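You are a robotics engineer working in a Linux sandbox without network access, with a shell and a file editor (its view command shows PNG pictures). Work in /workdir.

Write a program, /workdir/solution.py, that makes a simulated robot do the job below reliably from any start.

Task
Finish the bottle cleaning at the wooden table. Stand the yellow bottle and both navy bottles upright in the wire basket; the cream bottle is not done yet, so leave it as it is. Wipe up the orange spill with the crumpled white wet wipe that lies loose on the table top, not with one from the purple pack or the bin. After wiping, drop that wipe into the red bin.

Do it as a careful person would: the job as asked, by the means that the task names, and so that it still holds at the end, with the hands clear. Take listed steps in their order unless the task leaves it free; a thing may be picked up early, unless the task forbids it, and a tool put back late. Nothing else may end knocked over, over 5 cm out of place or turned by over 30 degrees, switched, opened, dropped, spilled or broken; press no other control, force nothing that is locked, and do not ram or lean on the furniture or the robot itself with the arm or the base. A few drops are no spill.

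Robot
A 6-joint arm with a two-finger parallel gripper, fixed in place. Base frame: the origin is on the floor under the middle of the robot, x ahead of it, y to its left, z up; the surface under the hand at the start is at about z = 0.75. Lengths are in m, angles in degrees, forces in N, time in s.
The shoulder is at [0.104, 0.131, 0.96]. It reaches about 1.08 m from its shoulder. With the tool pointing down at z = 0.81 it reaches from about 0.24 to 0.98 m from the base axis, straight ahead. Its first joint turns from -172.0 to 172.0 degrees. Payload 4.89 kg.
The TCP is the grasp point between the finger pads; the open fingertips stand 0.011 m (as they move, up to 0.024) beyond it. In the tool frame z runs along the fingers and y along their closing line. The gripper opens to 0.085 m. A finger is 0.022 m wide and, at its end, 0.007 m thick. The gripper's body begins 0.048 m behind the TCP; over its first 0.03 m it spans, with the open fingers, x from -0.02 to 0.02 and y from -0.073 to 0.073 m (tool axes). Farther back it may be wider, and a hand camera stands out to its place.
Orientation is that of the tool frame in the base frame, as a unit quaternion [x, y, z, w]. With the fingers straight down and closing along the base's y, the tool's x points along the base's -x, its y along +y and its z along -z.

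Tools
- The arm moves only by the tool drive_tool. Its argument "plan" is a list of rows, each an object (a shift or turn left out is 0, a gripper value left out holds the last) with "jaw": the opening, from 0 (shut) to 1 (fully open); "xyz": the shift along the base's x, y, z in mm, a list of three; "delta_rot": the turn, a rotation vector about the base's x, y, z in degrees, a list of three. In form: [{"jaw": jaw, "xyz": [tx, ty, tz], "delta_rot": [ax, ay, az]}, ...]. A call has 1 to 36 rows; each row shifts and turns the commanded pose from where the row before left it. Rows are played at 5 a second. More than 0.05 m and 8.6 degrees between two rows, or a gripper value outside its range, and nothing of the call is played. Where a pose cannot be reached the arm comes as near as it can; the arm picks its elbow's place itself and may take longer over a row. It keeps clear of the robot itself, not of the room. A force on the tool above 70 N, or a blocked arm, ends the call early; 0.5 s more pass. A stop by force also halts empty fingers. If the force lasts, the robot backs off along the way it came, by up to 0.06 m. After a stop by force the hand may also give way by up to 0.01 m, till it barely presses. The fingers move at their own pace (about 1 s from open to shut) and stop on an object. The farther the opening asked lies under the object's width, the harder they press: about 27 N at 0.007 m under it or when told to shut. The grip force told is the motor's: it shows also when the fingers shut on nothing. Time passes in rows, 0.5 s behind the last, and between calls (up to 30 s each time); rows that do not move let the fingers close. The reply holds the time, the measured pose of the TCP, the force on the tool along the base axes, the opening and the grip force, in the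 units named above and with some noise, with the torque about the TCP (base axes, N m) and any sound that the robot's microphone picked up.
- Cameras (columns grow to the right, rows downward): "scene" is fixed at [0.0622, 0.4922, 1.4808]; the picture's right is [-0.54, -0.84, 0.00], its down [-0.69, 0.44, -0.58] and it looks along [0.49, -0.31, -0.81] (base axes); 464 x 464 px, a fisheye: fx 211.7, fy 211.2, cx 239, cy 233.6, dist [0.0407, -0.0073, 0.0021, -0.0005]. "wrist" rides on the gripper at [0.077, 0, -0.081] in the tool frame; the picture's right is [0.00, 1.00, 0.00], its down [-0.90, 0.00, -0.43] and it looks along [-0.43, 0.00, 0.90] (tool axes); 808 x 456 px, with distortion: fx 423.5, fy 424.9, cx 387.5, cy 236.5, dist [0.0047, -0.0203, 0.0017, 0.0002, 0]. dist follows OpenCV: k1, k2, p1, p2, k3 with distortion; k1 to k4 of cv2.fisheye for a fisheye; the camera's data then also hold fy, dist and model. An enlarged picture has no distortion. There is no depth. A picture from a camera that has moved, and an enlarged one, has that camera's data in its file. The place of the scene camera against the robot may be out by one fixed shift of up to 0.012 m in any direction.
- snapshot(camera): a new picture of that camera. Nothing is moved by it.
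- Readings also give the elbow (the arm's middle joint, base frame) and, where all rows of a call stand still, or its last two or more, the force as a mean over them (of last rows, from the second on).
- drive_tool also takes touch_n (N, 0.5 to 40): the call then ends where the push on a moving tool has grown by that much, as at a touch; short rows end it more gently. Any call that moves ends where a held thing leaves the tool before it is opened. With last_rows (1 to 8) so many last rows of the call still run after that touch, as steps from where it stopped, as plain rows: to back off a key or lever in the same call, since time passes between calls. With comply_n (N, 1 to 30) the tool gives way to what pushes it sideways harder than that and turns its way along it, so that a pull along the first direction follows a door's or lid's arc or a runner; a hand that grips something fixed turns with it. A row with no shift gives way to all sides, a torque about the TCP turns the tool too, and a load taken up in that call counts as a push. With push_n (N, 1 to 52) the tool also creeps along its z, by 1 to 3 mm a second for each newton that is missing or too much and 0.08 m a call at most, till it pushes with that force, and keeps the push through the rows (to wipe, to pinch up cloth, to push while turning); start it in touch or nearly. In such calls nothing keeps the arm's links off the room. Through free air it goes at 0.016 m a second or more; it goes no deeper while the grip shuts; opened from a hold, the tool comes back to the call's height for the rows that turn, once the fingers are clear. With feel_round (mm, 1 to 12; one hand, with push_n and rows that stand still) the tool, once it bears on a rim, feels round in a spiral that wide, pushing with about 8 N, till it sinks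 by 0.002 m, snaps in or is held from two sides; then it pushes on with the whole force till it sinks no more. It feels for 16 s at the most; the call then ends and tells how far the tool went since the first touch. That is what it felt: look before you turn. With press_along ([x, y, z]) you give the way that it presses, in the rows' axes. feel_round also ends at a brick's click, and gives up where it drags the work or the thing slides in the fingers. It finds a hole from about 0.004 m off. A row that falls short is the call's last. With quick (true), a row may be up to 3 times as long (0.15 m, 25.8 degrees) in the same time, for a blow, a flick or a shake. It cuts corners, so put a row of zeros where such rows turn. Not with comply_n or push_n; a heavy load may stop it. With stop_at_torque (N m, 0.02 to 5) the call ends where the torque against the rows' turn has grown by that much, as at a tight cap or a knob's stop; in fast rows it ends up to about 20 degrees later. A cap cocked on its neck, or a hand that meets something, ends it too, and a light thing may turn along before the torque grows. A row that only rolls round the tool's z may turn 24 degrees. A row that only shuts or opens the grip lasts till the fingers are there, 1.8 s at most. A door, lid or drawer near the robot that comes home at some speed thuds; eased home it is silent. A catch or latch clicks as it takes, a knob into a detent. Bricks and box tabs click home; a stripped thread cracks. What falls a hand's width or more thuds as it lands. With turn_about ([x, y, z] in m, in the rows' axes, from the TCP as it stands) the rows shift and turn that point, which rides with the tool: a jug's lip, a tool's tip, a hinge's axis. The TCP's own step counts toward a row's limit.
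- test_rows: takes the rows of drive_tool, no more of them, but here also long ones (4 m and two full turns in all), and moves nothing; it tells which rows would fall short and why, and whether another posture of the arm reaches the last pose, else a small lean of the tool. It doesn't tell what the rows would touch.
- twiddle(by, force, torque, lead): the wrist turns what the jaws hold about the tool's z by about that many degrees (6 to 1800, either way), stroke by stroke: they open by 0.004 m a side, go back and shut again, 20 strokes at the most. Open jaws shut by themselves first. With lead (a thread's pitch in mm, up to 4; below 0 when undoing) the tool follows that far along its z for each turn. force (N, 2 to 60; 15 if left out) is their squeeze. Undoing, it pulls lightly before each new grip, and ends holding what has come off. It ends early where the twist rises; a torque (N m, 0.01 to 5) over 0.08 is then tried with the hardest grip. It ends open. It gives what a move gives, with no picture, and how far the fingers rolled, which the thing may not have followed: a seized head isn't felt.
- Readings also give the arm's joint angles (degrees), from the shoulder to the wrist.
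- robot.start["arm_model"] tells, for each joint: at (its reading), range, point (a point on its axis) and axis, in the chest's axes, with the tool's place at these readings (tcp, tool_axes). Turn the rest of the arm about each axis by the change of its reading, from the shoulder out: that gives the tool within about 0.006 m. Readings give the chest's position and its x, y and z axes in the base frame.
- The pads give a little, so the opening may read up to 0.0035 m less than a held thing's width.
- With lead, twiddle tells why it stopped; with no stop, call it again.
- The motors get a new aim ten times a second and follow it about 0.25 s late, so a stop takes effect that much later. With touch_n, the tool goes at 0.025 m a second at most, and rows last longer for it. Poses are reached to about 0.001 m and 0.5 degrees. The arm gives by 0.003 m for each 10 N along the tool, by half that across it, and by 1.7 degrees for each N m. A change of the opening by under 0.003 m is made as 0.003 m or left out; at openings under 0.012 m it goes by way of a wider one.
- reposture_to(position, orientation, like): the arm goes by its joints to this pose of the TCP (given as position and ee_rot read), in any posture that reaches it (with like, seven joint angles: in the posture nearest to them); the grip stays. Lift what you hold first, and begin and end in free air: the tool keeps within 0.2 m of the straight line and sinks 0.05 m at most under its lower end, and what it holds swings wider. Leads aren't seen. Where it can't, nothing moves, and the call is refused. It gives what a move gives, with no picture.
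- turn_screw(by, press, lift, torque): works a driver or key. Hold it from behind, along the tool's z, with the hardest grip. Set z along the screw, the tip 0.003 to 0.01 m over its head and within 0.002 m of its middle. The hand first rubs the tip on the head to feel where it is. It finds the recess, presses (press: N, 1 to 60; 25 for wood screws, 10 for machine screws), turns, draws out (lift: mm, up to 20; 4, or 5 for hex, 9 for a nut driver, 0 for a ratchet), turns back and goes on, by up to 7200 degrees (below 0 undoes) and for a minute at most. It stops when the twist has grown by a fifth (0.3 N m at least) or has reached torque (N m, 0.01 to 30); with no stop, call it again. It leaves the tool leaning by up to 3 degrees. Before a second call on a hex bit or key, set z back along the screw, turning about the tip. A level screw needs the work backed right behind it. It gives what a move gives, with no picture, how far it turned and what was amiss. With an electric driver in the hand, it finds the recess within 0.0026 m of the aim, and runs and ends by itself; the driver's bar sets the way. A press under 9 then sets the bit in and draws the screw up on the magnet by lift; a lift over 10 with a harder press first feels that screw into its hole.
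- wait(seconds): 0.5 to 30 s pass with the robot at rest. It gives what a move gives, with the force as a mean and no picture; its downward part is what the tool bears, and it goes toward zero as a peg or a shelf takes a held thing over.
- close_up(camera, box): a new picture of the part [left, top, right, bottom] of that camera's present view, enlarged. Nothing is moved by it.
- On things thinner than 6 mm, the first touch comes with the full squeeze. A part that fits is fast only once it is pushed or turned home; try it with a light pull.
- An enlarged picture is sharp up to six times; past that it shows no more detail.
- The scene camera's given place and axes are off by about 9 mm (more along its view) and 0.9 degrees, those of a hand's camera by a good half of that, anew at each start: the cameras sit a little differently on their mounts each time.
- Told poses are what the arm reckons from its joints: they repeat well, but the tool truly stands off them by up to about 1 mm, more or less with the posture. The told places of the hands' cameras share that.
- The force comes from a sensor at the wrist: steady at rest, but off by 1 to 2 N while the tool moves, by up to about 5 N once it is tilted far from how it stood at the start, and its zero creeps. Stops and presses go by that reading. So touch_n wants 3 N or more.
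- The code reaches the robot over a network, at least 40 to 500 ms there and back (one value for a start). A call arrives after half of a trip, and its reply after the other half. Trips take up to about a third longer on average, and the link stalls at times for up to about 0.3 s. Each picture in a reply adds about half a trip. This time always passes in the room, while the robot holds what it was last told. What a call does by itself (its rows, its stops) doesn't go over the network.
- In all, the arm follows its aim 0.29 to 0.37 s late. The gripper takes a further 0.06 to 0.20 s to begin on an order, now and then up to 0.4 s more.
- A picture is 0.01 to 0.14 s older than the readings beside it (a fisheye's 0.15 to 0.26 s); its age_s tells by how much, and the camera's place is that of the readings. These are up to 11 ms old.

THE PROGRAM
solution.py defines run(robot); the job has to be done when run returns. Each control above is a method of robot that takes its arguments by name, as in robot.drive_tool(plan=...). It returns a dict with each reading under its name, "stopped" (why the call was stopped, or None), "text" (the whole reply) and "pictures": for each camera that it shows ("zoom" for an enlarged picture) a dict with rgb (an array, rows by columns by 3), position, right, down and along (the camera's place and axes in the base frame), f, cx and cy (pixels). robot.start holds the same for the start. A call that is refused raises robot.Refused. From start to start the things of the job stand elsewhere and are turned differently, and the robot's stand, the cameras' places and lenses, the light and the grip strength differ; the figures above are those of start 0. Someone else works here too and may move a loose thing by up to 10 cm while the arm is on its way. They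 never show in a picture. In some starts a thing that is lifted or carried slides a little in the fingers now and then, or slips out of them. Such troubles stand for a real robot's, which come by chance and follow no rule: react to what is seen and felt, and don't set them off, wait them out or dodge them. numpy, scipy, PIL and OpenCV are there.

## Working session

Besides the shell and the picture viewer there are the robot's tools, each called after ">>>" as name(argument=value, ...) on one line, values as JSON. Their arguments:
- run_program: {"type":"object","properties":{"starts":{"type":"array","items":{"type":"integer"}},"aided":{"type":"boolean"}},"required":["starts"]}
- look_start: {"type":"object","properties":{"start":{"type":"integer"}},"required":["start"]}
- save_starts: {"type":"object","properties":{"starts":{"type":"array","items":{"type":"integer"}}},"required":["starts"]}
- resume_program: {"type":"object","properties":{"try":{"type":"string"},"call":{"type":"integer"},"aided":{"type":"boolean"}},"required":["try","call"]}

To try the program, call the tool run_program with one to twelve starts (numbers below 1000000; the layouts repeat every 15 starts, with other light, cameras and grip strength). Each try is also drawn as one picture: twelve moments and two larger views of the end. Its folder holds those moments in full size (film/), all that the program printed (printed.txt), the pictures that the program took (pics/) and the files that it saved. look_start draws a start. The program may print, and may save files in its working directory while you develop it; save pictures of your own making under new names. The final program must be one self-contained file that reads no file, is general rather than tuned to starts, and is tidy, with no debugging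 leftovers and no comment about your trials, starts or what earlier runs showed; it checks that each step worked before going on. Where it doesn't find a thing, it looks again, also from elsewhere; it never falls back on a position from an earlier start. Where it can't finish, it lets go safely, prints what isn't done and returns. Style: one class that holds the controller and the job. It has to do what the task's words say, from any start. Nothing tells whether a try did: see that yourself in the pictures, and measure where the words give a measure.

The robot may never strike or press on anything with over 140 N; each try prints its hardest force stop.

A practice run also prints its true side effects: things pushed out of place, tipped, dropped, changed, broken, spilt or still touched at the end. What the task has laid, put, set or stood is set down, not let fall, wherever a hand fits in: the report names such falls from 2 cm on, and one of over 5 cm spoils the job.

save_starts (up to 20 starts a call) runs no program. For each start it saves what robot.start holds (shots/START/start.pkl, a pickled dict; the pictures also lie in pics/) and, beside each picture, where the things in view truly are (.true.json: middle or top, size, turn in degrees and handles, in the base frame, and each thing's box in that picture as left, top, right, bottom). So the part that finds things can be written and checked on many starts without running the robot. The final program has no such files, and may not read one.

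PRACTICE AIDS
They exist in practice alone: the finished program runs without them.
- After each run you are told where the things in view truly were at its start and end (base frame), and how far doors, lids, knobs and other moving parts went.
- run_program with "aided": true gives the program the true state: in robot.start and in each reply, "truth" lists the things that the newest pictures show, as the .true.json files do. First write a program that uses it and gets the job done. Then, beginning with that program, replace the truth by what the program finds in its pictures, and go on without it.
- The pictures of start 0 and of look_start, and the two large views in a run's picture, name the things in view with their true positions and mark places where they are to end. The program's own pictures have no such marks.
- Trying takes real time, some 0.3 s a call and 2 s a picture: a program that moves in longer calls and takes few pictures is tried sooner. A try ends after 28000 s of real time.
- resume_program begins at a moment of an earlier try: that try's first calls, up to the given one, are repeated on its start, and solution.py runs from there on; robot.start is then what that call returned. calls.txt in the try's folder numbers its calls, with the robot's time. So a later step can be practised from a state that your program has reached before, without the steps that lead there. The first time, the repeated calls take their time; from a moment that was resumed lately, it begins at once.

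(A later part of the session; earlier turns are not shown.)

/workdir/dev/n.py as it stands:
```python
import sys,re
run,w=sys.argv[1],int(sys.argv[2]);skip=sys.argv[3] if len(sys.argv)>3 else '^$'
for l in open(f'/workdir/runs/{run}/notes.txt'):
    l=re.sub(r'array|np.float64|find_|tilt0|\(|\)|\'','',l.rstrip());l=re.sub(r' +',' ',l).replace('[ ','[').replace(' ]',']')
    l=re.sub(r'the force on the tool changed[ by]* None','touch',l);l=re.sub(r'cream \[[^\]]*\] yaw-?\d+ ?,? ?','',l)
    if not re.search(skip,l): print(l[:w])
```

>>> run_program(starts=[75,76,77,78,79,80,81,82,83,84,85,86], aided=false)

```text
start 75: the program ran to its end; ended at 366 s after 160 calls; force stops 0; side effects: none; picture: runs/021_start75/film.png
truly, at the start (base frame, m): yellow bottle middle [1.016, 0.233, 0.827], turned 52.0 degrees; basket top [0.388, -0.102, 0.755], turned -95.0 degrees; navy bottle middle [0.925, -0.002, 0.834], turned -139.0 degrees; navy bottle middle [0.992, -0.188, 0.834], turned -61.0 degrees; wet wipe middle [0.679, -0.036, 0.759], its own corners [[0.69, -0.017, 0.756], [0.725, 0.005, 0.753], [0.63, -0.083, 0.772], [0.638, -0.095, 0.75]], 27% lying open; red bin middle [0.399, 0.3, 0.871], turned 169.0 degrees; stained wipe middle [0.389, 0.26, 0.981], its own corners [[0.373, 0.269, 0.976], [0.324, 0.297, 0.98], [0.439, 0.205, 0.992], [0.454, 0.239, 0.96]], 30% lying open; dried wipe wad middle [0.419, 0.242, 0.951], turned -69.0 degrees; stained wipe middle [0.419, 0.34, 0.981], its own corners [[0.433, 0.33, 0.974], [0.484, 0.308, 0.977], [0.361, 0.392, 0.988], [0.347, 0.349, 0.972]], 31% lying open; dried wipe wad middle [0.344, 0.28, 0.952], turned 152.0 degrees; dried wipe wad middle [0.457, 0.321, 0.951], turned 80.0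 degrees; dried wipe wad middle [0.412, 0.242, 0.908], turned -147.0 degrees; dried wipe wad middle [0.38, 0.358, 0.951], turned 170.0 degrees; dried wipe wad middle [0.345, 0.288, 0.908], turned -27.0 degrees; dried wipe wad middle [0.456, 0.314, 0.907], turned -110.0 degrees; dried wipe wad middle [0.39, 0.357, 0.908], turned -155.0 degrees
truly, at the end (base frame, m): yellow bottle middle [0.434, -0.077, 0.832], turned 105.0 degrees; basket top [0.388, -0.102, 0.755], turned -95.0 degrees; navy bottle middle [0.371, -0.015, 0.839], turned -163.0 degrees; navy bottle middle [0.401, -0.187, 0.839], turned -31.0 degrees; red bin middle [0.399, 0.3, 0.871], turned 169.0 degrees; navy bottle lid middle [0.371, -0.015, 0.927], turned to -0.0 degrees (shut 0.0, open 150.0); yellow bottle lid middle [0.434, -0.077, 0.912], turned to -0.0 degrees (shut 0.0, open 150.0); navy bottle lid middle [0.401, -0.187, 0.927], turned to -0.0 degrees (shut 0.0, open 150.0); wire basket middle [0.388, -0.102, 0.825], turned -95.0 degrees; dried wipe wad middle [0.344, 0.27, 0.951], turned 154.0 degrees; dried wipe wad middle [0.432, 0.252, 0.949], turned -69.0 degrees; dried wipe wad middle [0.414, 0.246, 0.909], turned -148.0 degrees; dried wipe wad middle [0.344, 0.281, 0.907], turned -23.0 degrees; stained wipe middle [0.414, 0.34, 0.981], its own corners [[0.431, 0.332, 0.973], [0.482, 0.311, 0.978], [0.352, 0.386, 0.99], [0.343, 0.346, 0.967]], 31% lying open; dried wipe wad middle [0.456, 0.323, 0.951], turned 79.0 degrees; dried wipe wad middle [0.376, 0.357, 0.951], turned 171.0 degrees
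truly, parts that move: navy bottle lid turns from 0 (shut) to 150 (open) degrees: -0 at the start, -0 to -0 on the way, -0 at the end; cream bottle lid turns from 0 (shut) to 150 (open) degrees: -0 at the start, -0 to -0 on the way, -0 at the end; navy bottle lid turns from 0 (shut) to 150 (open) degrees: -0 at the start, -0 to -0 on the way, -0 at the end; navy bottle lid turns from 0 (shut) to 150 (open) degrees: -0 at the start, -0 to -0 on the way, -0 at the end; yellow bottle lid turns from 0 (shut) to 150 (open) degrees: -0 at the start, -0 to -0 on the way, -0 at the end; navy bottle lid turns from 0 (shut) to 150 (open) degrees: -0 at the start, -0 to -0 on the way, -0 at the end; navy bottle lid turns from 0 (shut) to 150 (open) degrees: -0 at the start, -0 to -0 on the way, -0 at the end; navy bottle lid turns from 0 (shut) to 150 (open) degrees: -0 at the start, -0 to -0 on the way, -0 at the end
The job is done.

start 76: the program ran to its end; ended at 320 s after 128 calls; force stops 0; side effects: none; picture: runs/021_start76/film.png
truly, at the start (base frame, m): yellow bottle middle [0.626, 0.002, 0.827], turned 98.0 degrees; basket top [0.37, -0.177, 0.755], turned 111.0 degrees; navy bottle middle [0.744, -0.189, 0.834], turned 84.0 degrees; navy bottle middle [0.94, -0.322, 0.834], turned 9.0 degrees; wet wipe middle [0.678, -0.286, 0.759], its own corners [[0.69, -0.267, 0.756], [0.725, -0.245, 0.753], [0.63, -0.333, 0.772], [0.638, -0.345, 0.75]], 27% lying open; red bin middle [0.443, 0.193, 0.871], turned 171.0 degrees; stained wipe middle [0.435, 0.153, 0.981], its own corners [[0.418, 0.161, 0.976], [0.369, 0.186, 0.98], [0.488, 0.1, 0.992], [0.501, 0.135, 0.96]], 31% lying open
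truly, at the end (base frame, m): yellow bottle middle [0.372, -0.115, 0.832], turned 91.0 degrees; basket top [0.37, -0.177, 0.755], turned 111.0 degrees; navy bottle middle [0.38, -0.261, 0.839], turned 45.0 degrees; navy bottle middle [0.308, -0.139, 0.839], turned -68.0 degrees; red bin middle [0.443, 0.193, 0.871], turned 171.0 degrees; navy bottle lid middle [0.307, -0.14, 0.927], turned to -0.0 degrees (shut 0.0, open 150.0); yellow bottle lid middle [0.372, -0.115, 0.912], turned to -0.0 degrees (shut 0.0, open 150.0); navy bottle lid middle [0.38, -0.261, 0.927], turned to -0.0 degrees (shut 0.0, open 150.0); dried wipe wad middle [0.401, 0.145, 0.949], turned 165.0 degrees; wire basket middle [0.37, -0.177, 0.825], turned 111.0 degrees; dried wipe wad middle [0.482, 0.149, 0.948], turned -64.0 degrees; stained wipe middle [0.446, 0.227, 0.979], its own corners [[0.466, 0.225, 0.972], [0.52, 0.215, 0.981], [0.373, 0.252, 0.989], [0.375, 0.217, 0.96]], 30% lying open; dried wipe wad middle [0.409, 0.242, 0.949], turned 176.0 degrees; dried wipe wad middle [0.496, 0.223, 0.951], turned 81.0 degrees
truly, parts that move: yellow bottle lid turns from 0 (shut) to 150 (open) degrees: -0 at the start, -0 to 0.1 on the way, -0 at the end; navy bottle lid turns from 0 (shut) to 150 (open) degrees: -0 at the start, -0 to -0 on the way, -0 at the end; cream bottle lid turns from 0 (shut) to 150 (open) degrees: -0 at the start, -0 to -0 on the way, -0 at the end; navy bottle lid turns from 0 (shut) to 150 (open) degrees: -0 at the start, -0 to -0 on the way, -0 at the end; navy bottle lid turns from 0 (shut) to 150 (open) degrees: -0 at the start, -0 to -0 on the way, -0 at the end; navy bottle lid turns from 0 (shut) to 150 (open) degrees: -0 at the start, -0 to -0 on the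 way, -0 at the end; navy bottle lid turns from 0 (shut) to 150 (open) degrees: -0 at the start, -0 to -0 on the way, -0 at the end; navy bottle lid turns from 0 (shut) to 150 (open) degrees: -0 at the start, -0 to -0 on the way, -0 at the end
The job is done.

start 77: the program ran to its end; ended at 713 s after 326 calls; force stops 0; side effects: none; picture: runs/021_start77/film.png
truly, at the start (base frame, m): yellow bottle middle [1.049, 0.251, 0.827], turned -93.0 degrees; basket top [0.397, 0.002, 0.755], turned -86.0 degrees; navy bottle middle [1.039, 0.029, 0.834], turned 119.0 degrees; navy bottle middle [0.967, -0.148, 0.834], turned 126.0 degrees; wet wipe middle [0.729, 0.014, 0.759], its own corners [[0.74, 0.033, 0.756], [0.775, 0.056, 0.753], [0.68, -0.033, 0.772], [0.688, -0.045, 0.75]], 27% lying open; red bin middle [0.388, 0.395, 0.871], turned -174.0 degrees
truly, at the end (base frame, m): yellow bottle middle [0.372, 0.029, 0.832], turned -76.0 degrees; basket top [0.397, 0.002, 0.755], turned -86.0 degrees; navy bottle middle [0.424, -0.081, 0.839], turned -153.0 degrees; navy bottle middle [0.413, 0.088, 0.839], turned 165.0 degrees; red bin middle [0.388, 0.395, 0.871], turned -174.0 degrees; navy bottle lid middle [0.424, -0.08, 0.927], turned to -0.0 degrees (shut 0.0, open 150.0); yellow bottle lid middle [0.372, 0.029, 0.912], turned to -0.0 degrees (shut 0.0, open 150.0); navy bottle lid middle [0.414, 0.088, 0.927], turned to -0.0 degrees (shut 0.0, open 150.0); wire basket middle [0.397, 0.002, 0.825], turned -86.0 degrees
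truly, parts that move: cream bottle lid turns from 0 (shut) to 150 (open) degrees: -0 at the start, -0 to -0 on the way, -0 at the end; navy bottle lid turns from 0 (shut) to 150 (open) degrees: -0 at the start, -0 to -0 on the way, -0 at the end; navy bottle lid turns from 0 (shut) to 150 (open) degrees: -0 at the start, -0 to -0 on the way, -0 at the end; yellow bottle lid turns from 0 (shut) to 150 (open) degrees: -0 at the start, -0 to -0 on the way, -0 at the end; navy bottle lid turns from 0 (shut) to 150 (open) degrees: -0 at the start, -0 to -0 on the way, -0 at the end; navy bottle lid turns from 0 (shut) to 150 (open) degrees: -0 at the start, -0 to -0 on the way, -0 at the end; navy bottle lid turns from 0 (shut) to 150 (open) degrees: -0 at the start, -0 to -0 on the way, -0 at the end; navy bottle lid turns from 0 (shut) to 150 (open) degrees: -0 at the start, -0 to -0 on the way, -0 at the end
Trouble: what the hand held has slipped out.
Trouble: what the hand held has slipped out.
Trouble: what the hand held has slipped out.
The job is done.

start 78: the program ran to its end; ended at 344 s after 128 calls; force stops 0; side effects: none; picture: runs/021_start78/film.png
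truly, at the start (base frame, m): yellow bottle middle [0.802, 0.17, 0.827], turned 129.0 degrees; basket top [0.432, -0.413, 0.755], turned -99.0 degrees; navy bottle middle [0.924, -0.191, 0.834], turned -26.0 degrees; navy bottle middle [0.911, -0.269, 0.834], turned 145.0 degrees; wet wipe middle [0.778, -0.236, 0.759], its own corners [[0.79, -0.217, 0.756], [0.825, -0.195, 0.753], [0.73, -0.283, 0.772], [0.738, -0.295, 0.75]], 27% lying open; red bin middle [0.487, 0.248, 0.871], turned 91.0 degrees
truly, at the end (base frame, m): yellow bottle middle [0.417, -0.356, 0.832], turned 122.0 degrees; basket top [0.432, -0.413, 0.755], turned -99.0 degrees; navy bottle middle [0.437, -0.499, 0.839], turned -22.0 degrees; navy bottle middle [0.482, -0.366, 0.839], turned 96.0 degrees; red bin middle [0.487, 0.248, 0.871], turned 91.0 degrees; yellow bottle lid middle [0.417, -0.356, 0.912], turned to -0.0 degrees (shut 0.0, open 150.0); navy bottle lid middle [0.482, -0.366, 0.927], turned to -0.0 degrees (shut 0.0, open 150.0); navy bottle lid middle [0.436, -0.5, 0.927], turned to -0.0 degrees (shut 0.0, open 150.0); wire basket middle [0.432, -0.413, 0.825], turned -99.0 degrees
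truly, parts that move: yellow bottle lid turns from 0 (shut) to 150 (open) degrees: -0 at the start, -0 to 0.1 on the way, -0 at the end; navy bottle lid turns from 0 (shut) to 150 (open) degrees: -0 at the start, -0 to -0 on the way, -0 at the end; navy bottle lid turns from 0 (shut) to 150 (open) degrees: -0 at the start, -0 to -0 on the way, -0 at the end; cream bottle lid turns from 0 (shut) to 150 (open) degrees: -0 at the start, -0 to -0 on the way, -0 at the end; navy bottle lid turns from 0 (shut) to 150 (open) degrees: -0 at the start, -0 to -0 on the way, -0 at the end; navy bottle lid turns from 0 (shut) to 150 (open) degrees: -0 at the start, -0 to -0 on the way, -0 at the end; navy bottle lid turns from 0 (shut) to 150 (open) degrees: -0 at the start, -0 to -0 on the way, -0 at the end; navy bottle lid turns from 0 (shut) to 150 (open) degrees: -0 at the start, -0 to -0 on the way, -0 at the end
The job is done.

start 79: the program ran to its end; ended at 464 s after 187 calls; force stops 0; side effects: none; picture: runs/021_start79/film.png
truly, at the start (base frame, m): yellow bottle middle [1.006, 0.125, 0.827], turned 50.0 degrees; basket top [0.359, -0.377, 0.755], turned 180.0 degrees; navy bottle middle [0.955, -0.146, 0.834], turned 43.0 degrees; navy bottle middle [1.015, -0.335, 0.834], turned -141.0 degrees; wet wipe middle [0.678, -0.286, 0.759], its own corners [[0.69, -0.267, 0.756], [0.725, -0.245, 0.753], [0.63, -0.333, 0.772], [0.638, -0.345, 0.75]], 27% lying open; red bin middle [0.431, 0.211, 0.871], turned 56.0 degrees; stained wipe middle [0.461, 0.18, 0.981], its own corners [[0.446, 0.168, 0.974], [0.408, 0.129, 0.978], [0.528, 0.219, 0.99], [0.494, 0.244, 0.968]], 31% lying open; dried wipe wad middle [0.429, 0.15, 0.951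], turned -31.0 degrees; dried wipe wad middle [0.49, 0.208, 0.951], turned 58.0 degrees; dried wipe wad middle [0.423, 0.153, 0.907], turned 139.0 degrees; cream bottle lid middle [0.818, -0.04, 0.882], turned to -0.0 degrees (shut 0.0, open 150.0)
truly, at the end (base frame, m): yellow bottle middle [0.417, -0.4, 0.832], turned 48.0 degrees; basket top [0.359, -0.377, 0.755], turned 180.0 degrees; navy bottle middle [0.275, -0.355, 0.839], turned 69.0 degrees; navy bottle middle [0.307, -0.422, 0.839], turned 13.0 degrees; wet wipe middle [0.414, 0.206, 0.777], its own corners [[0.398, 0.204, 0.754], [0.379, 0.201, 0.826], [0.443, 0.22, 0.813], [0.457, 0.216, 0.769]], 9% lying open; red bin middle [0.431, 0.211, 0.871], turned 56.0 degrees; navy bottle lid middle [0.275, -0.355, 0.927], turned to -0.0 degrees (shut 0.0, open 150.0); navy bottle lid middle [0.307, -0.423, 0.927], turned to -0.0 degrees (shut 0.0, open 150.0); yellow bottle lid middle [0.418, -0.4, 0.912], turned to -0.0 degrees (shut 0.0, open 150.0); wire basket middle [0.359, -0.377, 0.825], turned 180.0 degrees; dried wipe wad middle [0.438, 0.151, 0.951], turned -30.0 degrees; dried wipe wad middle [0.428, 0.153, 0.908], turned 140.0 degrees
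truly, parts that move: cream bottle lid turns from 0 (shut) to 150 (open) degrees: -0 at the start, -0 to -0 on the way, -0 at the end; navy bottle lid turns from 0 (shut) to 150 (open) degrees: -0 at the start, -0 to -0 on the way, -0 at the end; navy bottle lid turns from 0 (shut) to 150 (open) degrees: -0 at the start, -0 to -0 on the way, -0 at the end; yellow bottle lid turns from 0 (shut) to 150 (open) degrees: -0 at the start, -0 to 0.2 on the way, -0 at the end; navy bottle lid turns from 0 (shut) to 150 (open) degrees: -0 at the start, -0 to 0.2 on the way, 0.2 at the end; navy bottle lid turns from 0 (shut) to 150 (open) degrees: 0.2 at the start, 0.2 to 0.2 on the way, 0.2 at the end; navy bottle lid turns from 0 (shut) to 150 (open) degrees: -0 at the start, -0 to -0 on the way, -0 at the end; navy bottle lid turns from 0 (shut) to 150 (open) degrees: 0.2 at the start, 0.2 to 0.2 on the way, 0.2 at the end
Trouble: what the hand held has slipped out.
The job is done.

start 80: the program ran to its end; ended at 323 s after 129 calls; force stops 0; side effects: none; picture: runs/021_start80/film.png
truly, at the start (base frame, m): yellow bottle middle [0.829, 0.042, 0.827], turned -149.0 degrees; basket top [0.398, -0.368, 0.755], turned -72.0 degrees; navy bottle middle [0.94, -0.154, 0.834], turned 51.0 degrees; navy bottle middle [0.912, -0.346, 0.834], turned -32.0 degrees; wet wipe middle [0.728, -0.286, 0.759], its own corners [[0.74, -0.267, 0.756], [0.775, -0.245, 0.753], [0.68, -0.333, 0.772], [0.688, -0.345, 0.75]], 27% lying open; red bin middle [0.529, 0.104, 0.871], turned -93.0 degrees; stained wipe middle [0.57, 0.1, 0.981], its own corners [[0.563, 0.083, 0.976], [0.543, 0.031, 0.98], [0.618, 0.158, 0.992], [0.581, 0.168, 0.96]], 31%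 lying open; dried wipe wad middle [0.557, 0.052, 0.952], turned -109.0 degrees; stained wipe middle [0.486, 0.117, 0.981], its own corners [[0.494, 0.133, 0.973], [0.509, 0.187, 0.977], [0.443, 0.052, 0.989], [0.488, 0.045, 0.972]], 31% lying open; dried wipe wad middle [0.475, 0.076, 0.951], turned -92.0 degrees; dried wipe wad middle [0.549, 0.052, 0.908], turned 72.0 degrees; dried wipe wad middle [0.583, 0.132, 0.951], turned 30.0 degrees; dried wipe wad middle [0.5, 0.158, 0.951], turned 178.0 degrees; dried wipe wad middle [0.474, 0.087, 0.908], turned -57.0 degrees; dried wipe wad middle [0.585, 0.126, 0.907], turned -49.0 degrees; dried wipe wad middle [0.539, 0.053, 0.864], turned -43.0 degrees
truly, at the end (base frame, m): yellow bottle middle [0.358, -0.32, 0.832], turned -151.0 degrees; basket top [0.398, -0.368, 0.755], turned -72.0 degrees; navy bottle middle [0.444, -0.441, 0.839], turned 11.0 degrees; navy bottle middle [0.371, -0.436, 0.839], turned -83.0 degrees; red bin middle [0.529, 0.104, 0.871], turned -93.0 degrees; yellow bottle lid middle [0.357, -0.32, 0.912], turned to -0.0 degrees (shut 0.0, open 150.0); navy bottle lid middle [0.371, -0.436, 0.927], turned to -0.0 degrees (shut 0.0, open 150.0); navy bottle lid middle [0.444, -0.442, 0.927], turned to -0.0 degrees (shut 0.0, open 150.0); wire basket middle [0.398, -0.368, 0.825], turned -72.0 degrees
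truly, parts that move: yellow bottle lid turns from 0 (shut) to 150 (open) degrees: -0 at the start, -0 to 0.2 on the way, -0 at the end; cream bottle lid turns from 0 (shut) to 150 (open) degrees: -0 at the start, -0 to -0 on the way, -0 at the end; navy bottle lid turns from 0 (shut) to 150 (open) degrees: -0 at the start, -0 to -0 on the way, -0 at the end; navy bottle lid turns from 0 (shut) to 150 (open) degrees: -0 at the start, -0 to -0 on the way, -0 at the end; navy bottle lid turns from 0 (shut) to 150 (open) degrees: -0 at the start, -0 to -0 on the way, -0 at the end; navy bottle lid turns from 0 (shut) to 150 (open) degrees: -0 at the start, -0 to -0 on the way, -0 at the end; navy bottle lid turns from 0 (shut) to 150 (open) degrees: -0 at the start, -0 to -0 on the way, -0 at the end; navy bottle lid turns from 0 (shut) to 150 (open) degrees: -0 at the start, -0 to -0 on the way, -0 at the end
The job is done.

start 81: the program ran to its end; ended at 330 s after 132 calls; force stops 0; side effects: none; picture: runs/021_start81/film.png
truly, at the start (base frame, m): yellow bottle middle [0.967, 0.019, 0.827], turned 56.0 degrees; basket top [0.385, -0.346, 0.755], turned 55.0 degrees; navy bottle middle [0.964, -0.197, 0.834], turned -79.0 degrees; navy bottle middle [1.046, -0.258, 0.834], turned -19.0 degrees; wet wipe middle [0.728, -0.286, 0.759], its own corners [[0.74, -0.267, 0.756], [0.775, -0.245, 0.753], [0.68, -0.333, 0.772], [0.688, -0.345, 0.75]], 27% lying open; red bin middle [0.474, 0.153, 0.871], turned 174.0 degrees; stained wipe middle [0.487, 0.194, 0.981], its own corners [[0.504, 0.186, 0.973], [0.557, 0.171, 0.978], [0.421, 0.236, 0.99], [0.415, 0.194, 0.967]], 31% lying open; stained wipe middle [0.468, 0.113, 0.981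], its own corners [[0.451, 0.121, 0.976], [0.4, 0.143, 0.98], [0.523, 0.062, 0.992], [0.535, 0.097, 0.96]], 29% lying open; dried wipe wad middle [0.448, 0.206, 0.951], turned 175.0 degrees; dried wipe wad middle [0.421, 0.128, 0.952], turned 158.0 degrees; dried wipe wad middle [0.529, 0.18, 0.951], turned 87.0 degrees; dried wipe wad middle [0.499, 0.098, 0.951], turned -63.0 degrees; dried wipe wad middle [0.421, 0.136, 0.908], turned -21.0 degrees; dried wipe wad middle [0.529, 0.173, 0.907], turned -103.0 degrees; dried wipe wad middle [0.493, 0.096, 0.907], turned -142.0 degrees; dried wipe wad middle [0.423, 0.145, 0.864], turned -136.0 degrees
truly, at the end (base frame, m): yellow bottle middle [0.402, -0.29, 0.832], turned 58.0 degrees; basket top [0.385, -0.346, 0.755], turned 55.0 degrees; navy bottle middle [0.355, -0.429, 0.839], turned -60.0 degrees; navy bottle middle [0.445, -0.362, 0.839], turned 62.0 degrees; red bin middle [0.474, 0.153, 0.871], turned 174.0 degrees; yellow bottle lid middle [0.402, -0.29, 0.912], turned to -0.0 degrees (shut 0.0, open 150.0); navy bottle lid middle [0.446, -0.362, 0.927], turned to -0.0 degrees (shut 0.0, open 150.0); navy bottle lid middle [0.355, -0.429, 0.927], turned to -0.0 degrees (shut 0.0, open 150.0); wire basket middle [0.385, -0.346, 0.825], turned 55.0 degrees; dried wipe wad middle [0.422, 0.117, 0.951], turned 157.0 degrees; dried wipe wad middle [0.518, 0.114, 0.947], turned -46.0 degrees; stained wipe middle [0.485, 0.144, 0.961], its own corners [[0.464, 0.142, 0.941], [0.412, 0.16, 0.956], [0.553, 0.118, 0.99], [0.547, 0.131, 0.939]], 24% lying open; stained wipe middle [0.483, 0.196, 0.98], its own corners [[0.498, 0.188, 0.972], [0.552, 0.173, 0.978], [0.417, 0.234, 0.99], [0.413, 0.194, 0.966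]], 30% lying open
truly, parts that move: cream bottle lid turns from 0 (shut) to 150 (open) degrees: -0 at the start, -0 to -0 on the way, -0 at the end; navy bottle lid turns from 0 (shut) to 150 (open) degrees: -0 at the start, -0 to -0 on the way, -0 at the end; navy bottle lid turns from 0 (shut) to 150 (open) degrees: -0 at the start, -0 to -0 on the way, -0 at the end; yellow bottle lid turns from 0 (shut) to 150 (open) degrees: -0 at the start, -0 to 0.1 on the way, -0 at the end; navy bottle lid turns from 0 (shut) to 150 (open) degrees: -0 at the start, -0 to -0 on the way, -0 at the end; navy bottle lid turns from 0 (shut) to 150 (open) degrees: -0 at the start, -0 to -0 on the way, -0 at the end; navy bottle lid turns from 0 (shut) to 150 (open) degrees: -0 at the start, -0 to -0 on the way, -0 at the end; navy bottle lid turns from 0 (shut) to 150 (open) degrees: -0 at the start, -0 to -0 on the way, -0 at the end
The job is done.

start 82: the program ran to its end; ended at 492 s after 208 calls; force stops 0; side effects: none; picture: runs/021_start82/film.png
truly, at the start (base frame, m): yellow bottle middle [0.663, 0.038, 0.827], turned 61.0 degrees; basket top [0.403, -0.15, 0.755], turned 127.0 degrees; navy bottle middle [0.943, -0.2, 0.834], turned -70.0 degrees; navy bottle middle [0.982, -0.283, 0.834], turned -22.0 degrees; wet wipe middle [0.728, -0.286, 0.759], its own corners [[0.74, -0.267, 0.756], [0.775, -0.245, 0.753], [0.68, -0.333, 0.772], [0.688, -0.345, 0.75]], 27% lying open; red bin middle [0.42, 0.215, 0.871], turned -115.0 degrees; stained wipe middle [0.456, 0.196, 0.981], its own corners [[0.444, 0.183, 0.976], [0.406, 0.142, 0.98], [0.522, 0.232, 0.992], [0.492, 0.255, 0.959]], 31% lying open; dried wipe wad middle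 [0.481, 0.221, 0.951], turned 8.0 degrees; stained wipe middle [0.386, 0.241, 0.981], its own corners [[0.398, 0.255, 0.974], [0.43, 0.3, 0.978], [0.325, 0.192, 0.99], [0.363, 0.173, 0.968]], 31% lying open; dried wipe wad middle [0.426, 0.157, 0.952], turned -131.0 degrees; dried wipe wad middle [0.413, 0.276, 0.951], turned 158.0 degrees; dried wipe wad middle [0.361, 0.208, 0.951], turned -113.0 degrees; dried wipe wad middle [0.48, 0.214, 0.907], turned -71.0 degrees; dried wipe wad middle [0.419, 0.16, 0.908], turned 50.0 degrees; dried wipe wad middle [0.419, 0.274, 0.907], turned -32.0 degrees; dried wipe wad middle [0.364, 0.22, 0.908], turned -78.0 degrees
truly, at the end (base frame, m): yellow bottle middle [0.353, -0.116, 0.832], turned 56.0 degrees; basket top [0.403, -0.15, 0.755], turned 127.0 degrees; navy bottle middle [0.47, -0.203, 0.839], turned 33.0 degrees; navy bottle middle [0.405, -0.225, 0.84], turned 121.0 degrees; red bin middle [0.42, 0.215, 0.871], turned -115.0 degrees; yellow bottle lid middle [0.353, -0.116, 0.912], turned to -0.0 degrees (shut 0.0, open 150.0); dried wipe wad middle [0.43, 0.153, 0.951], turned -130.0 degrees; stained wipe middle [0.459, 0.194, 0.981], its own corners [[0.448, 0.179, 0.975], [0.411, 0.137, 0.979], [0.522, 0.234, 0.992], [0.49, 0.255, 0.959]], 30% lying open; dried wipe wad middle [0.422, 0.157, 0.907], turned 51.0 degrees; dried wipe wad middle [0.359, 0.206, 0.951], turned -112.0 degrees; navy bottle lid middle [0.47, -0.203, 0.927], turned to -0.0 degrees (shut 0.0, open 150.0); navy bottle lid middle [0.405, -0.225, 0.927], turned to -0.0 degrees (shut 0.0, open 150.0); stained wipe middle [0.383, 0.239, 0.981], its own corners [[0.396, 0.254, 0.973], [0.427, 0.299, 0.978], [0.324, 0.189, 0.989], [0.361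, 0.17, 0.966]], 31% lying open; dried wipe wad middle [0.481, 0.221, 0.951], turned 9.0 degrees; dried wipe wad middle [0.362, 0.219, 0.908], turned -77.0 degrees; dried wipe wad middle [0.48, 0.214, 0.908], turned -70.0 degrees
truly, parts that move: yellow bottle lid turns from 0 (shut) to 150 (open) degrees: -0 at the start, -0 to 0.1 on the way, -0 at the end; cream bottle lid turns from 0 (shut) to 150 (open) degrees: -0 at the start, -0 to -0 on the way, -0 at the end; navy bottle lid turns from 0 (shut) to 150 (open) degrees: -0 at the start, -0 to -0 on the way, -0 at the end; navy bottle lid turns from 0 (shut) to 150 (open) degrees: -0 at the start, -0 to -0 on the way, -0 at the end; navy bottle lid turns from 0 (shut) to 150 (open) degrees: -0 at the start, -0 to -0 on the way, -0 at the end; navy bottle lid turns from 0 (shut) to 150 (open) degrees: -0 at the start, -0 to -0 on the way, -0 at the end; navy bottle lid turns from 0 (shut) to 150 (open) degrees: 0 at the start, 0 to 0 on the way, 0 at the end; navy bottle lid turns from 0 (shut) to 150 (open) degrees: 0 at the start, 0 to 0 on the way, 0 at the end
Trouble: what the hand held has slipped out.
Trouble: a move ended early (None).
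Trouble: a navy bottle is not where it was.
The job is done.

start 83: the program ran to its end; ended at 502 s after 215 calls; force stops 0; side effects: none; picture: runs/021_start83/film.png
truly, at the start (base frame, m): yellow bottle middle [0.998, 0.076, 0.827], turned -157.0 degrees; basket top [0.403, -0.519, 0.755], turned 179.0 degrees; navy bottle middle [0.779, -0.259, 0.834], turned 54.0 degrees; navy bottle middle [0.936, -0.39, 0.834], turned -36.0 degrees; wet wipe middle [0.679, -0.336, 0.759], its own corners [[0.69, -0.317, 0.756], [0.725, -0.294, 0.753], [0.63, -0.383, 0.772], [0.638, -0.395, 0.75]], 27% lying open; red bin middle [0.534, 0.101, 0.871], turned -143.0 degrees
truly, at the end (base frame, m): yellow bottle middle [0.365, -0.495, 0.832], turned -104.0 degrees; basket top [0.403, -0.519, 0.755], turned 179.0 degrees; navy bottle middle [0.484, -0.546, 0.839], turned 74.0 degrees; navy bottle middle [0.319, -0.542, 0.839], turned -69.0 degrees; wet wipe middle [0.523, 0.095, 0.866], its own corners [[0.515, 0.104, 0.861], [0.486, 0.082, 0.883], [0.559, 0.106, 0.9], [0.564, 0.106, 0.873]], 11% lying open; red bin middle [0.534, 0.101, 0.871], turned -143.0 degrees; yellow bottle lid middle [0.365, -0.495, 0.912], turned to 0.0 degrees (shut 0.0, open 150.0); navy bottle lid middle [0.485, -0.546, 0.927], turned to -0.0 degrees (shut 0.0, open 150.0); navy bottle lid middle [0.319, -0.542, 0.927], turned to -0.0 degrees (shut 0.0, open 150.0); wire basket middle [0.403, -0.519, 0.825], turned 179.0 degrees
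truly, parts that move: navy bottle lid turns from 0 (shut) to 150 (open) degrees: -0 at the start, -0 to 0.1 on the way, -0 at the end; navy bottle lid turns from 0 (shut) to 150 (open) degrees: -0 at the start, -0 to -0 on the way, -0 at the end; navy bottle lid turns from 0 (shut) to 150 (open) degrees: -0 at the start, -0 to -0 on the way, -0 at the end; cream bottle lid turns from 0 (shut) to 150 (open) degrees: -0 at the start, -0 to -0 on the way, -0 at the end; yellow bottle lid turns from 0 (shut) to 150 (open) degrees: -0 at the start, -0 to 0.2 on the way, 0 at the end; navy bottle lid turns from 0 (shut) to 150 (open) degrees: 0.1 at the start, 0.1 to 0.1 on the way, 0.1 at the end; navy bottle lid turns from 0 (shut) to 150 (open) degrees: -0 at the start, -0 to -0 on the way, -0 at the end; navy bottle lid turns from 0 (shut) to 150 (open) degrees: -0 at the start, -0 to -0 on the way, -0 at the end
Trouble: what the hand held has slipped out.
Trouble: what the hand held has slipped out.
The job is done.

start 84: the program ran to its end; ended at 292 s after 130 calls; force stops 0; side effects: none; picture: runs/021_start84/film.png
truly, at the start (base frame, m): yellow bottle middle [0.824, 0.027, 0.827], turned -101.0 degrees; basket top [0.435, -0.563, 0.755], turned -13.0 degrees; navy bottle middle [0.873, -0.277, 0.834], turned 47.0 degrees; navy bottle middle [1.036, -0.309, 0.834], turned 25.0 degrees; wet wipe middle [0.779, -0.286, 0.759], its own corners [[0.79, -0.267, 0.756], [0.825, -0.244, 0.753], [0.73, -0.333, 0.772], [0.738, -0.345, 0.75]], 27% lying open; red bin middle [0.548, 0.195, 0.871], turned -128.0 degrees; stained wipe middle [0.521, 0.228, 0.981], its own corners [[0.537, 0.239, 0.974], [0.577, 0.275, 0.978], [0.45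, 0.195, 0.99], [0.483, 0.167, 0.967]], 32% lying open; stained wipe middle [0.579, 0.168, 0.981], its own corners [[0.563, 0.158, 0.976], [0.517, 0.127, 0.98], [0.651, 0.187, 0.992], [0.628, 0.217, 0.96]], 30% lying open; dried wipe wad middle [0.489, 0.202, 0.951], turned -127.0 degrees; dried wipe wad middle [0.54, 0.137, 0.952], turned -145.0 degrees; dried wipe wad middle [0.534, 0.142, 0.908], turned 37.0 degrees; dried wipe wad middle [0.555, 0.256, 0.951], turned 144.0 degrees; dried wipe wad middle [0.608, 0.187, 0.951], turned -6.0 degrees
truly, at the end (base frame, m): yellow bottle middle [0.384, -0.531, 0.832], turned -106.0 degrees; basket top [0.435, -0.563, 0.755], turned -13.0 degrees; navy bottle middle [0.508, -0.605, 0.839], turned 67.0 degrees; navy bottle middle [0.496, -0.535, 0.839], turned -17.0 degrees; red bin middle [0.548, 0.195, 0.871], turned -128.0 degrees; navy bottle lid middle [0.495, -0.535, 0.927], turned to -0.0 degrees (shut 0.0, open 150.0); yellow bottle lid middle [0.384, -0.531, 0.912], turned to -0.0 degrees (shut 0.0, open 150.0); navy bottle lid middle [0.509, -0.605, 0.927], turned to -0.0 degrees (shut 0.0, open 150.0); wire basket middle [0.435, -0.563, 0.825], turned -13.0 degrees
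truly, parts that move: yellow bottle lid turns from 0 (shut) to 150 (open) degrees: -0 at the start, -0 to -0 on the way, -0 at the end; navy bottle lid turns from 0 (shut) to 150 (open) degrees: -0 at the start, -0 to -0 on the way, -0 at the end; cream bottle lid turns from 0 (shut) to 150 (open) degrees: -0 at the start, -0 to -0 on the way, -0 at the end; navy bottle lid turns from 0 (shut) to 150 (open) degrees: -0 at the start, -0 to -0 on the way, -0 at the end; navy bottle lid turns from 0 (shut) to 150 (open) degrees: -0 at the start, -0 to -0 on the way, -0 at the end; navy bottle lid turns from 0 (shut) to 150 (open) degrees: 0 at the start, 0 to 0 on the way, 0 at the end; navy bottle lid turns from 0 (shut) to 150 (open) degrees: -0 at the start, -0 to -0 on the way, -0 at the end; navy bottle lid turns from 0 (shut) to 150 (open) degrees: -0 at the start, -0 to -0 on the way, -0 at the end
The job is done.

start 85: the program ran to its end; ended at 1096 s after 435 calls; force stops 0; side effects: navy bottle tipped; picture: runs/021_start85/film.png
truly, at the start (base frame, m): yellow bottle middle [0.957, 0.052, 0.827], turned 51.0 degrees; basket top [0.462, -0.572, 0.755], turned -69.0 degrees; navy bottle middle [0.932, -0.317, 0.834], turned -79.0 degrees; navy bottle middle [0.899, -0.427, 0.834], turned 130.0 degrees; wet wipe middle [0.729, -0.336, 0.759], its own corners [[0.74, -0.317, 0.756], [0.775, -0.294, 0.753], [0.68, -0.383, 0.772], [0.688, -0.395, 0.75]], 27% lying open; red bin middle [0.38, -0.052, 0.871], turned -101.0 degrees; stained wipe middle [0.42, -0.062, 0.981], its own corners [[0.41, -0.078, 0.976], [0.383, -0.126, 0.98], [0.475, -0.012, 0.992], [0.441, 0.004, 0.96]], 30% lying open; dried wipe wad middle [0.4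, -0.107, 0.952], turned -118.0 degrees; stained wipe middle [0.34, -0.035, 0.981], its own corners [[0.35, -0.019, 0.974], [0.369, 0.032, 0.978], [0.293, -0.097, 0.99], [0.334, -0.107, 0.967]], 31% lying open; dried wipe wad middle [0.324, -0.073, 0.951], turned -100.0 degrees; dried wipe wad middle [0.392, -0.106, 0.908], turned 64.0 degrees; dried wipe wad middle [0.438, -0.032, 0.951], turned 21.0 degrees; dried wipe wad middle [0.324, -0.06, 0.908], turned -65.0 degrees; dried wipe wad middle [0.359, 0.006, 0.951], turned 171.0 degrees; dried wipe wad middle [0.438, -0.039, 0.907], turned -57.0 degrees; dried wipe wad middle [0.383, -0.103, 0.864], turned -51.0 degrees
truly, at the end (base frame, m): yellow bottle middle [0.423, -0.529, 0.832], turned 136.0 degrees; basket top [0.462, -0.572, 0.755], turned -69.0 degrees; navy bottle middle [0.514, -0.643, 0.839], turned -176.0 degrees; navy bottle middle [0.938, -0.184, 0.77], turned 148.0 degrees; wet wipe middle [0.395, -0.048, 0.773], its own corners [[0.402, -0.063, 0.81], [0.376, -0.06, 0.796], [0.383, -0.062, 0.754], [0.419, -0.024, 0.773]], 11% lying open; red bin middle [0.383, -0.055, 0.871], turned -100.0 degrees; stained wipe middle [0.424, -0.065, 0.981], its own corners [[0.416, -0.082, 0.975], [0.392, -0.132, 0.979], [0.477, -0.011, 0.991], [0.441, 0.002, 0.96]], 30% lying open; dried wipe wad middle [0.407, -0.112, 0.951], turned -114.0 degrees; stained wipe middle [0.341, -0.044, 0.98], its own corners [[0.351, -0.027, 0.973], [0.367, 0.025, 0.979], [0.298, -0.108, 0.989], [0.338, -0.115, 0.965]], 30% lying open; dried wipe wad middle [0.327, -0.081, 0.95], turned -97.0 degrees; dried wipe wad middle [0.398, -0.11, 0.908], turned 67.0 degrees; dried wipe wad middle [0.44, -0.034, 0.951], turned 25.0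 degrees; dried wipe wad middle [0.356, 0.0, 0.951], turned 175.0 degrees; dried wipe wad middle [0.441, -0.041, 0.908], turned -54.0 degrees; dried wipe wad middle [0.388, -0.107, 0.864], turned -48.0 degrees; dried wipe wad middle [0.363, 0.0, 0.908], turned -15.0 degrees
truly, parts that move: navy bottle lid turns from 0 (shut) to 150 (open) degrees: -0 at the start, -0 to -0 on the way, 0 at the end; navy bottle lid turns from 0 (shut) to 150 (open) degrees: -0 at the start, -0 to -0 on the way, -0 at the end; cream bottle lid turns from 0 (shut) to 150 (open) degrees: -0 at the start, -0 to -0 on the way, -0 at the end; yellow bottle lid turns from 0 (shut) to 150 (open) degrees: -0 at the start, -0 to 0.1 on the way, 0 at the end; navy bottle lid turns from 0 (shut) to 150 (open) degrees: -0 at the start, -0 to -0 on the way, -0 at the end; navy bottle lid turns from 0 (shut) to 150 (open) degrees: -0 at the start, -0 to -0 on the way, -0 at the end; navy bottle lid turns from 0 (shut) to 150 (open) degrees: 0 at the start, 0 to 0 on the way, 0 at the end; navy bottle lid turns from 0 (shut) to 150 (open) degrees: 0 at the start, 0 to 0 on the way, 0 at the end
Trouble: what the hand held has slipped out.
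Trouble: what the hand held has slipped out.
Trouble: what the hand held has slipped out.
Trouble: the hand has no room at a navy bottle.
Trouble: the hand has no room at a navy bottle.
Trouble: the hand has no room at a navy bottle.
Trouble: the hand has no room at a navy bottle.
Trouble: the hand has no room at a navy bottle.
Trouble: the hand has no room at a navy bottle.
Trouble: the hand has no room at a navy bottle.
Not done: standing the bottles in the basket.

start 86: the program ran to its end; ended at 457 s after 186 calls; force stops 0; side effects: none; picture: runs/021_start86/film.png
truly, at the start (base frame, m): yellow bottle middle [0.814, -0.054, 0.827], turned 48.0 degrees; basket top [0.385, -0.331, 0.755], turned 63.0 degrees; navy bottle middle [1.027, -0.322, 0.834], turned -2.0 degrees; navy bottle middle [0.94, -0.464, 0.834], turned -84.0 degrees; wet wipe middle [0.729, -0.286, 0.759], its own corners [[0.74, -0.267, 0.756], [0.775, -0.244, 0.753], [0.68, -0.333, 0.772], [0.688, -0.345, 0.75]], 27% lying open; red bin middle [0.526, 0.227, 0.871], turned -158.0 degrees
truly, at the end (base frame, m): yellow bottle middle [0.343, -0.37, 0.832], turned 45.0 degrees; basket top [0.385, -0.331, 0.755], turned 63.0 degrees; navy bottle middle [0.399, -0.4, 0.839], turned -117.0 degrees; navy bottle middle [0.442, -0.266, 0.839], turned -45.0 degrees; wet wipe middle [0.527, 0.211, 0.963], its own corners [[0.507, 0.215, 0.965], [0.544, 0.203, 0.974], [0.516, 0.26, 0.931], [0.52, 0.227, 0.92]], 13% lying open; red bin middle [0.526, 0.227, 0.871], turned -158.0 degrees; navy bottle lid middle [0.442, -0.267, 0.927], turned to -0.0 degrees (shut 0.0, open 150.0); yellow bottle lid middle [0.343, -0.37, 0.912], turned to -0.0 degrees (shut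 0.0, open 150.0); navy bottle lid middle [0.398, -0.4, 0.927], turned to -0.0 degrees (shut 0.0, open 150.0); wire basket middle [0.385, -0.331, 0.825], turned 63.0 degrees; stained wipe middle [0.496, 0.183, 0.974], its own corners [[0.478, 0.184, 0.973], [0.446, 0.169, 0.957], [0.572, 0.174, 0.991], [0.556, 0.215, 0.965]], 26% lying open
truly, parts that move: yellow bottle lid turns from 0 (shut) to 150 (open) degrees: -0 at the start, -0 to 0.1 on the way, -0 at the end; navy bottle lid turns from 0 (shut) to 150 (open) degrees: -0 at the start, -0 to -0 on the way, -0 at the end; cream bottle lid turns from 0 (shut) to 150 (open) degrees: -0 at the start, -0 to -0 on the way, -0 at the end; navy bottle lid turns from 0 (shut) to 150 (open) degrees: -0 at the start, -0 to -0 on the way, -0 at the end; navy bottle lid turns from 0 (shut) to 150 (open) degrees: -0 at the start, -0 to -0 on the way, -0 at the end; navy bottle lid turns from 0 (shut) to 150 (open) degrees: 0 at the start, 0 to 0 on the way, 0 at the end; navy bottle lid turns from 0 (shut) to 150 (open) degrees: 0 at the start, 0 to 0 on the way, 0 at the end; navy bottle lid turns from 0 (shut) to 150 (open) degrees: 0 at the start, 0 to 0 on the way, 0 at the end
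Trouble: what the hand held has slipped out.
The job is done.
```

```bash
cd /workdir
python3 dev/n.py 021_start85 250 'measure|take_view|sameness' | head -32; echo; python3 dev/n.py 021_start82 250 'measure|take_view|sameness' | sed -n 4,22p
```

```text
[13 25s] things True, 6, [navy [0.901 -0.428 0.836] yaw-50 , navy [0.932 -0.315 0.836] yaw97 , yellow [0.955 0.052 0.83] yaw53 , ], [0.462, -0.572, 109.875], [0.379, -0.051], [0.724, -0.337, 0.762], [0.65 , -0.187, 0.75]
[17 44s] choose_grasp [0.957, 0.053, 0.891, -121.667, -10.], 0.029, -0.0236, True
call 25 t 65.2 row 6: the held thing left the tool; th None [0.9574, 0.0533, 0.9258] [0.8, -0.3, 0.0]
PRINT Trouble: what the hand held has slipped out.
[47 113s] things True, 9, [navy [0.902 -0.428 0.836] yaw-50 , navy [0.932 -0.315 0.836] yaw97 , yellow [0.876 0.104 0.769] yaw-137 tilt91], [0.462, -0.572, 110.812], [0.379, -0.05], [0.725, -0.337, 0.762], [0.65 , -0.187, 0.75]
[51 127s] choose_grasp [0.863, 0.123, 0.779, -49.478, 45.], 0.064, -0.0248, False
[58 145s] pick_bottle [0.864, 0.125, 0.814, -49.158, 44.568], 0.0638
call 60 t 156.3 row 21: touch [0.7076, -0.0059, 0.8511] [-0.2, -0.9, 1.9]
[66 166s] set_down [0.708, -0.006, 0.975, -45.072, -46.791], yellow [0.7 0. 0.83] yaw41 
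[71 175s] choose_grasp [0.701, 0. , 0.891, 46.667, 0.], 0.029, -0.025, True
[78 190s] pick_bottle [0.701, -0. , 0.926, 46.306, -0.422], 0.03
call 81 t 200.9 row 10: the held thing left the tool; t thud [0.477, -0.484, 1.0867] [0.2, -0.6, 0.2]
PRINT Trouble: what the hand held has slipped out.
[102 245s] things True, 9, [navy [0.902 -0.428 0.836] yaw-49 , navy [0.932 -0.315 0.836] yaw97 , yellow [0.437 -0.52 0.771] yaw147 tilt93], [0.462, -0.572, 110.812], [0.379, -0.05], [0.724, -0.337, 0.762], [0.65 , -0.187, 0.75]
[106 261s] choose_grasp [0.441, -0.517, 0.779, -123.586, -20.], 0.064, 0.0006, False
[114 281s] pick_bottle [0.441, -0.515, 0.991, -122.866, -19.792], 0.0642
call 117 t 295.7 row 23: touch [0.5467, -0.2728, 0.8212] [-1.3, -2.2, 2.2]
[123 306s] set_down [0.546, -0.273, 1.033, -134.903, 72.641], yellow [0.54 -0.28 0.83] yaw138 
[128 316s] choose_grasp [0.543, -0.274, 0.891, -46.667, 0.], 0.029, -0.025, True
[136 334s] pick_bottle [0.543, -0.274, 0.926, -45.028, 0.044], 0.03
call 142 t 352.0 row 21: touch [0.422, -0.5275, 0.8964] [0.6, -0.8, 0.6]
[148 361s] set_down [0.422, -0.527, 0.982, -45.178, 0.018], yellow [0.422 -0.528 0.83] yaw-45 
[153 371s] choose_grasp [0.93 , -0.315, 0.915, -191.667, -30.], 0.035, -0.0212, True
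[161 394s] pick_bottle [0.93 , -0.315, 0.95 , -189.063, -30.084], 0.0365
call 169 t 427.6 row 21: touch [0.5149, -0.6404, 0.9206] [-0.6, -1.1, 1.1]
[175 436s] set_down [0.515, -0.64 , 0.982, 74.717, -30.349], navy [0.514 -0.643 0.836] yaw5 
[181 448s] choose_grasp [0.897, -0.425, 0.915, -190. , -40.], 0.032, -0.0012, True
[190 474s] pick_bottle [0.897, -0.425, 0.95 , -189.914, -39.932], 0.0346
call 191 t 476.6 row 8: the held thing left the tool; th None [0.8574, -0.303, 0.9506] [2.2, -0.3, -0.4]
PRINT Trouble: what the hand held has slipped out.
[212 524s] things True, 9, [yellow [0.423 -0.528 0.83] yaw-44 , navy [0.516 -0.644 0.836] yaw5 , navy [0.937 -0.178 0.772] yaw148 tilt90], [0.462, -0.572, 110.625], [0.382, -0.053], [0.725, -0.338, 0.762], [0.65 , -0.187, 0.75]
[216 538s] way_out navy [0.938 -0.179 0.771] yaw148 tilt90, None

call 31 t 79.1 row 21: touch [0.3509, -0.1184, 0.8961] [0.3, -0.5, 0.9]
[37 87s] set_down [0.35 , -0.118, 0.982, 59.902, 0.256], yellow [0.351 -0.118 0.83] yaw60 
[42 96s] choose_grasp [0.942, -0.2 , 0.916, -180.833, -10.], 0.035, -0.0235, True
[49 114s] pick_bottle [0.942, -0.201, 0.95 , -178.953, -9.871], 0.0364
call 52 t 125.9 row 11: the held thing left the tool; t thud [0.4359, -0.231, 1.1111] [0.6, 0.0, -0.4]
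PRINT Trouble: what the hand held has slipped out.
[71 162s] things True, 9, [navy [0.984 -0.284 0.836] yaw-19 , yellow [0.353 -0.116 0.83] yaw54 , navy [0.436 -0.227 0.836] yaw30], [0.402, -0.15 , 127.312], [0.424, 0.219], [0.724, -0.291, 0.762], [0.65, -0.14, 0.75]
[75 177s] choose_grasp [0.436, -0.226, 0.916, -63.333, 0.], 0.035, -0.025, True
[83 195s] pick_bottle [0.436, -0.226, 1.133, -63.344, -0.436], 0.0387
call 87 t 205.6 row 23: touch [0.4712, -0.2045, 0.9162] [-0.1, 0.1, 0.9]
[93 213s] set_down [0.471, -0.204, 0.981, -60.258, -0.47], navy [0.471 -0.205 0.836] yaw30 
[98 222s] choose_grasp [0.98 , -0.285, 0.915, -142.5 , -40.], 0.034, -0.0186, True
[107 246s] pick_bottle [0.98 , -0.284, 0.95 , -138.313, -40.199], 0.0364
call 113 t 268.4 row 21: touch [0.4035, -0.2227, 0.9207] [-1.9, -1.3, 0.0]
[119 276s] set_down [0.404, -0.223, 0.981, -0.079, -40.241], navy [0.401 -0.222 0.836] yaw120 
PRINT Trouble: a move ended early None.
[142 317s] things True, 9, [yellow [0.353 -0.116 0.83] yaw54 , navy [0.471 -0.204 0.836] yaw37 , navy [0.405 -0.228 0.836] yaw-60], [0.402, -0.15 , 127.312], [0.424, 0.218], [0.723, -0.29 , 0.762], [0.65, -0.14, 0.75]
PRINT Trouble: a navy bottle is not where it was.
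[171 378s] things True, 9, [yellow [0.354 -0.116 0.83] yaw55 , navy [0.471 -0.204 0.836] yaw37 , navy [0.405 -0.227 0.836] yaw-60], [0.403, -0.15 , 127.312], [0.423, 0.219], [0.724, -0.29 , 0.762], [0.65, -0.14, 0.75]
```

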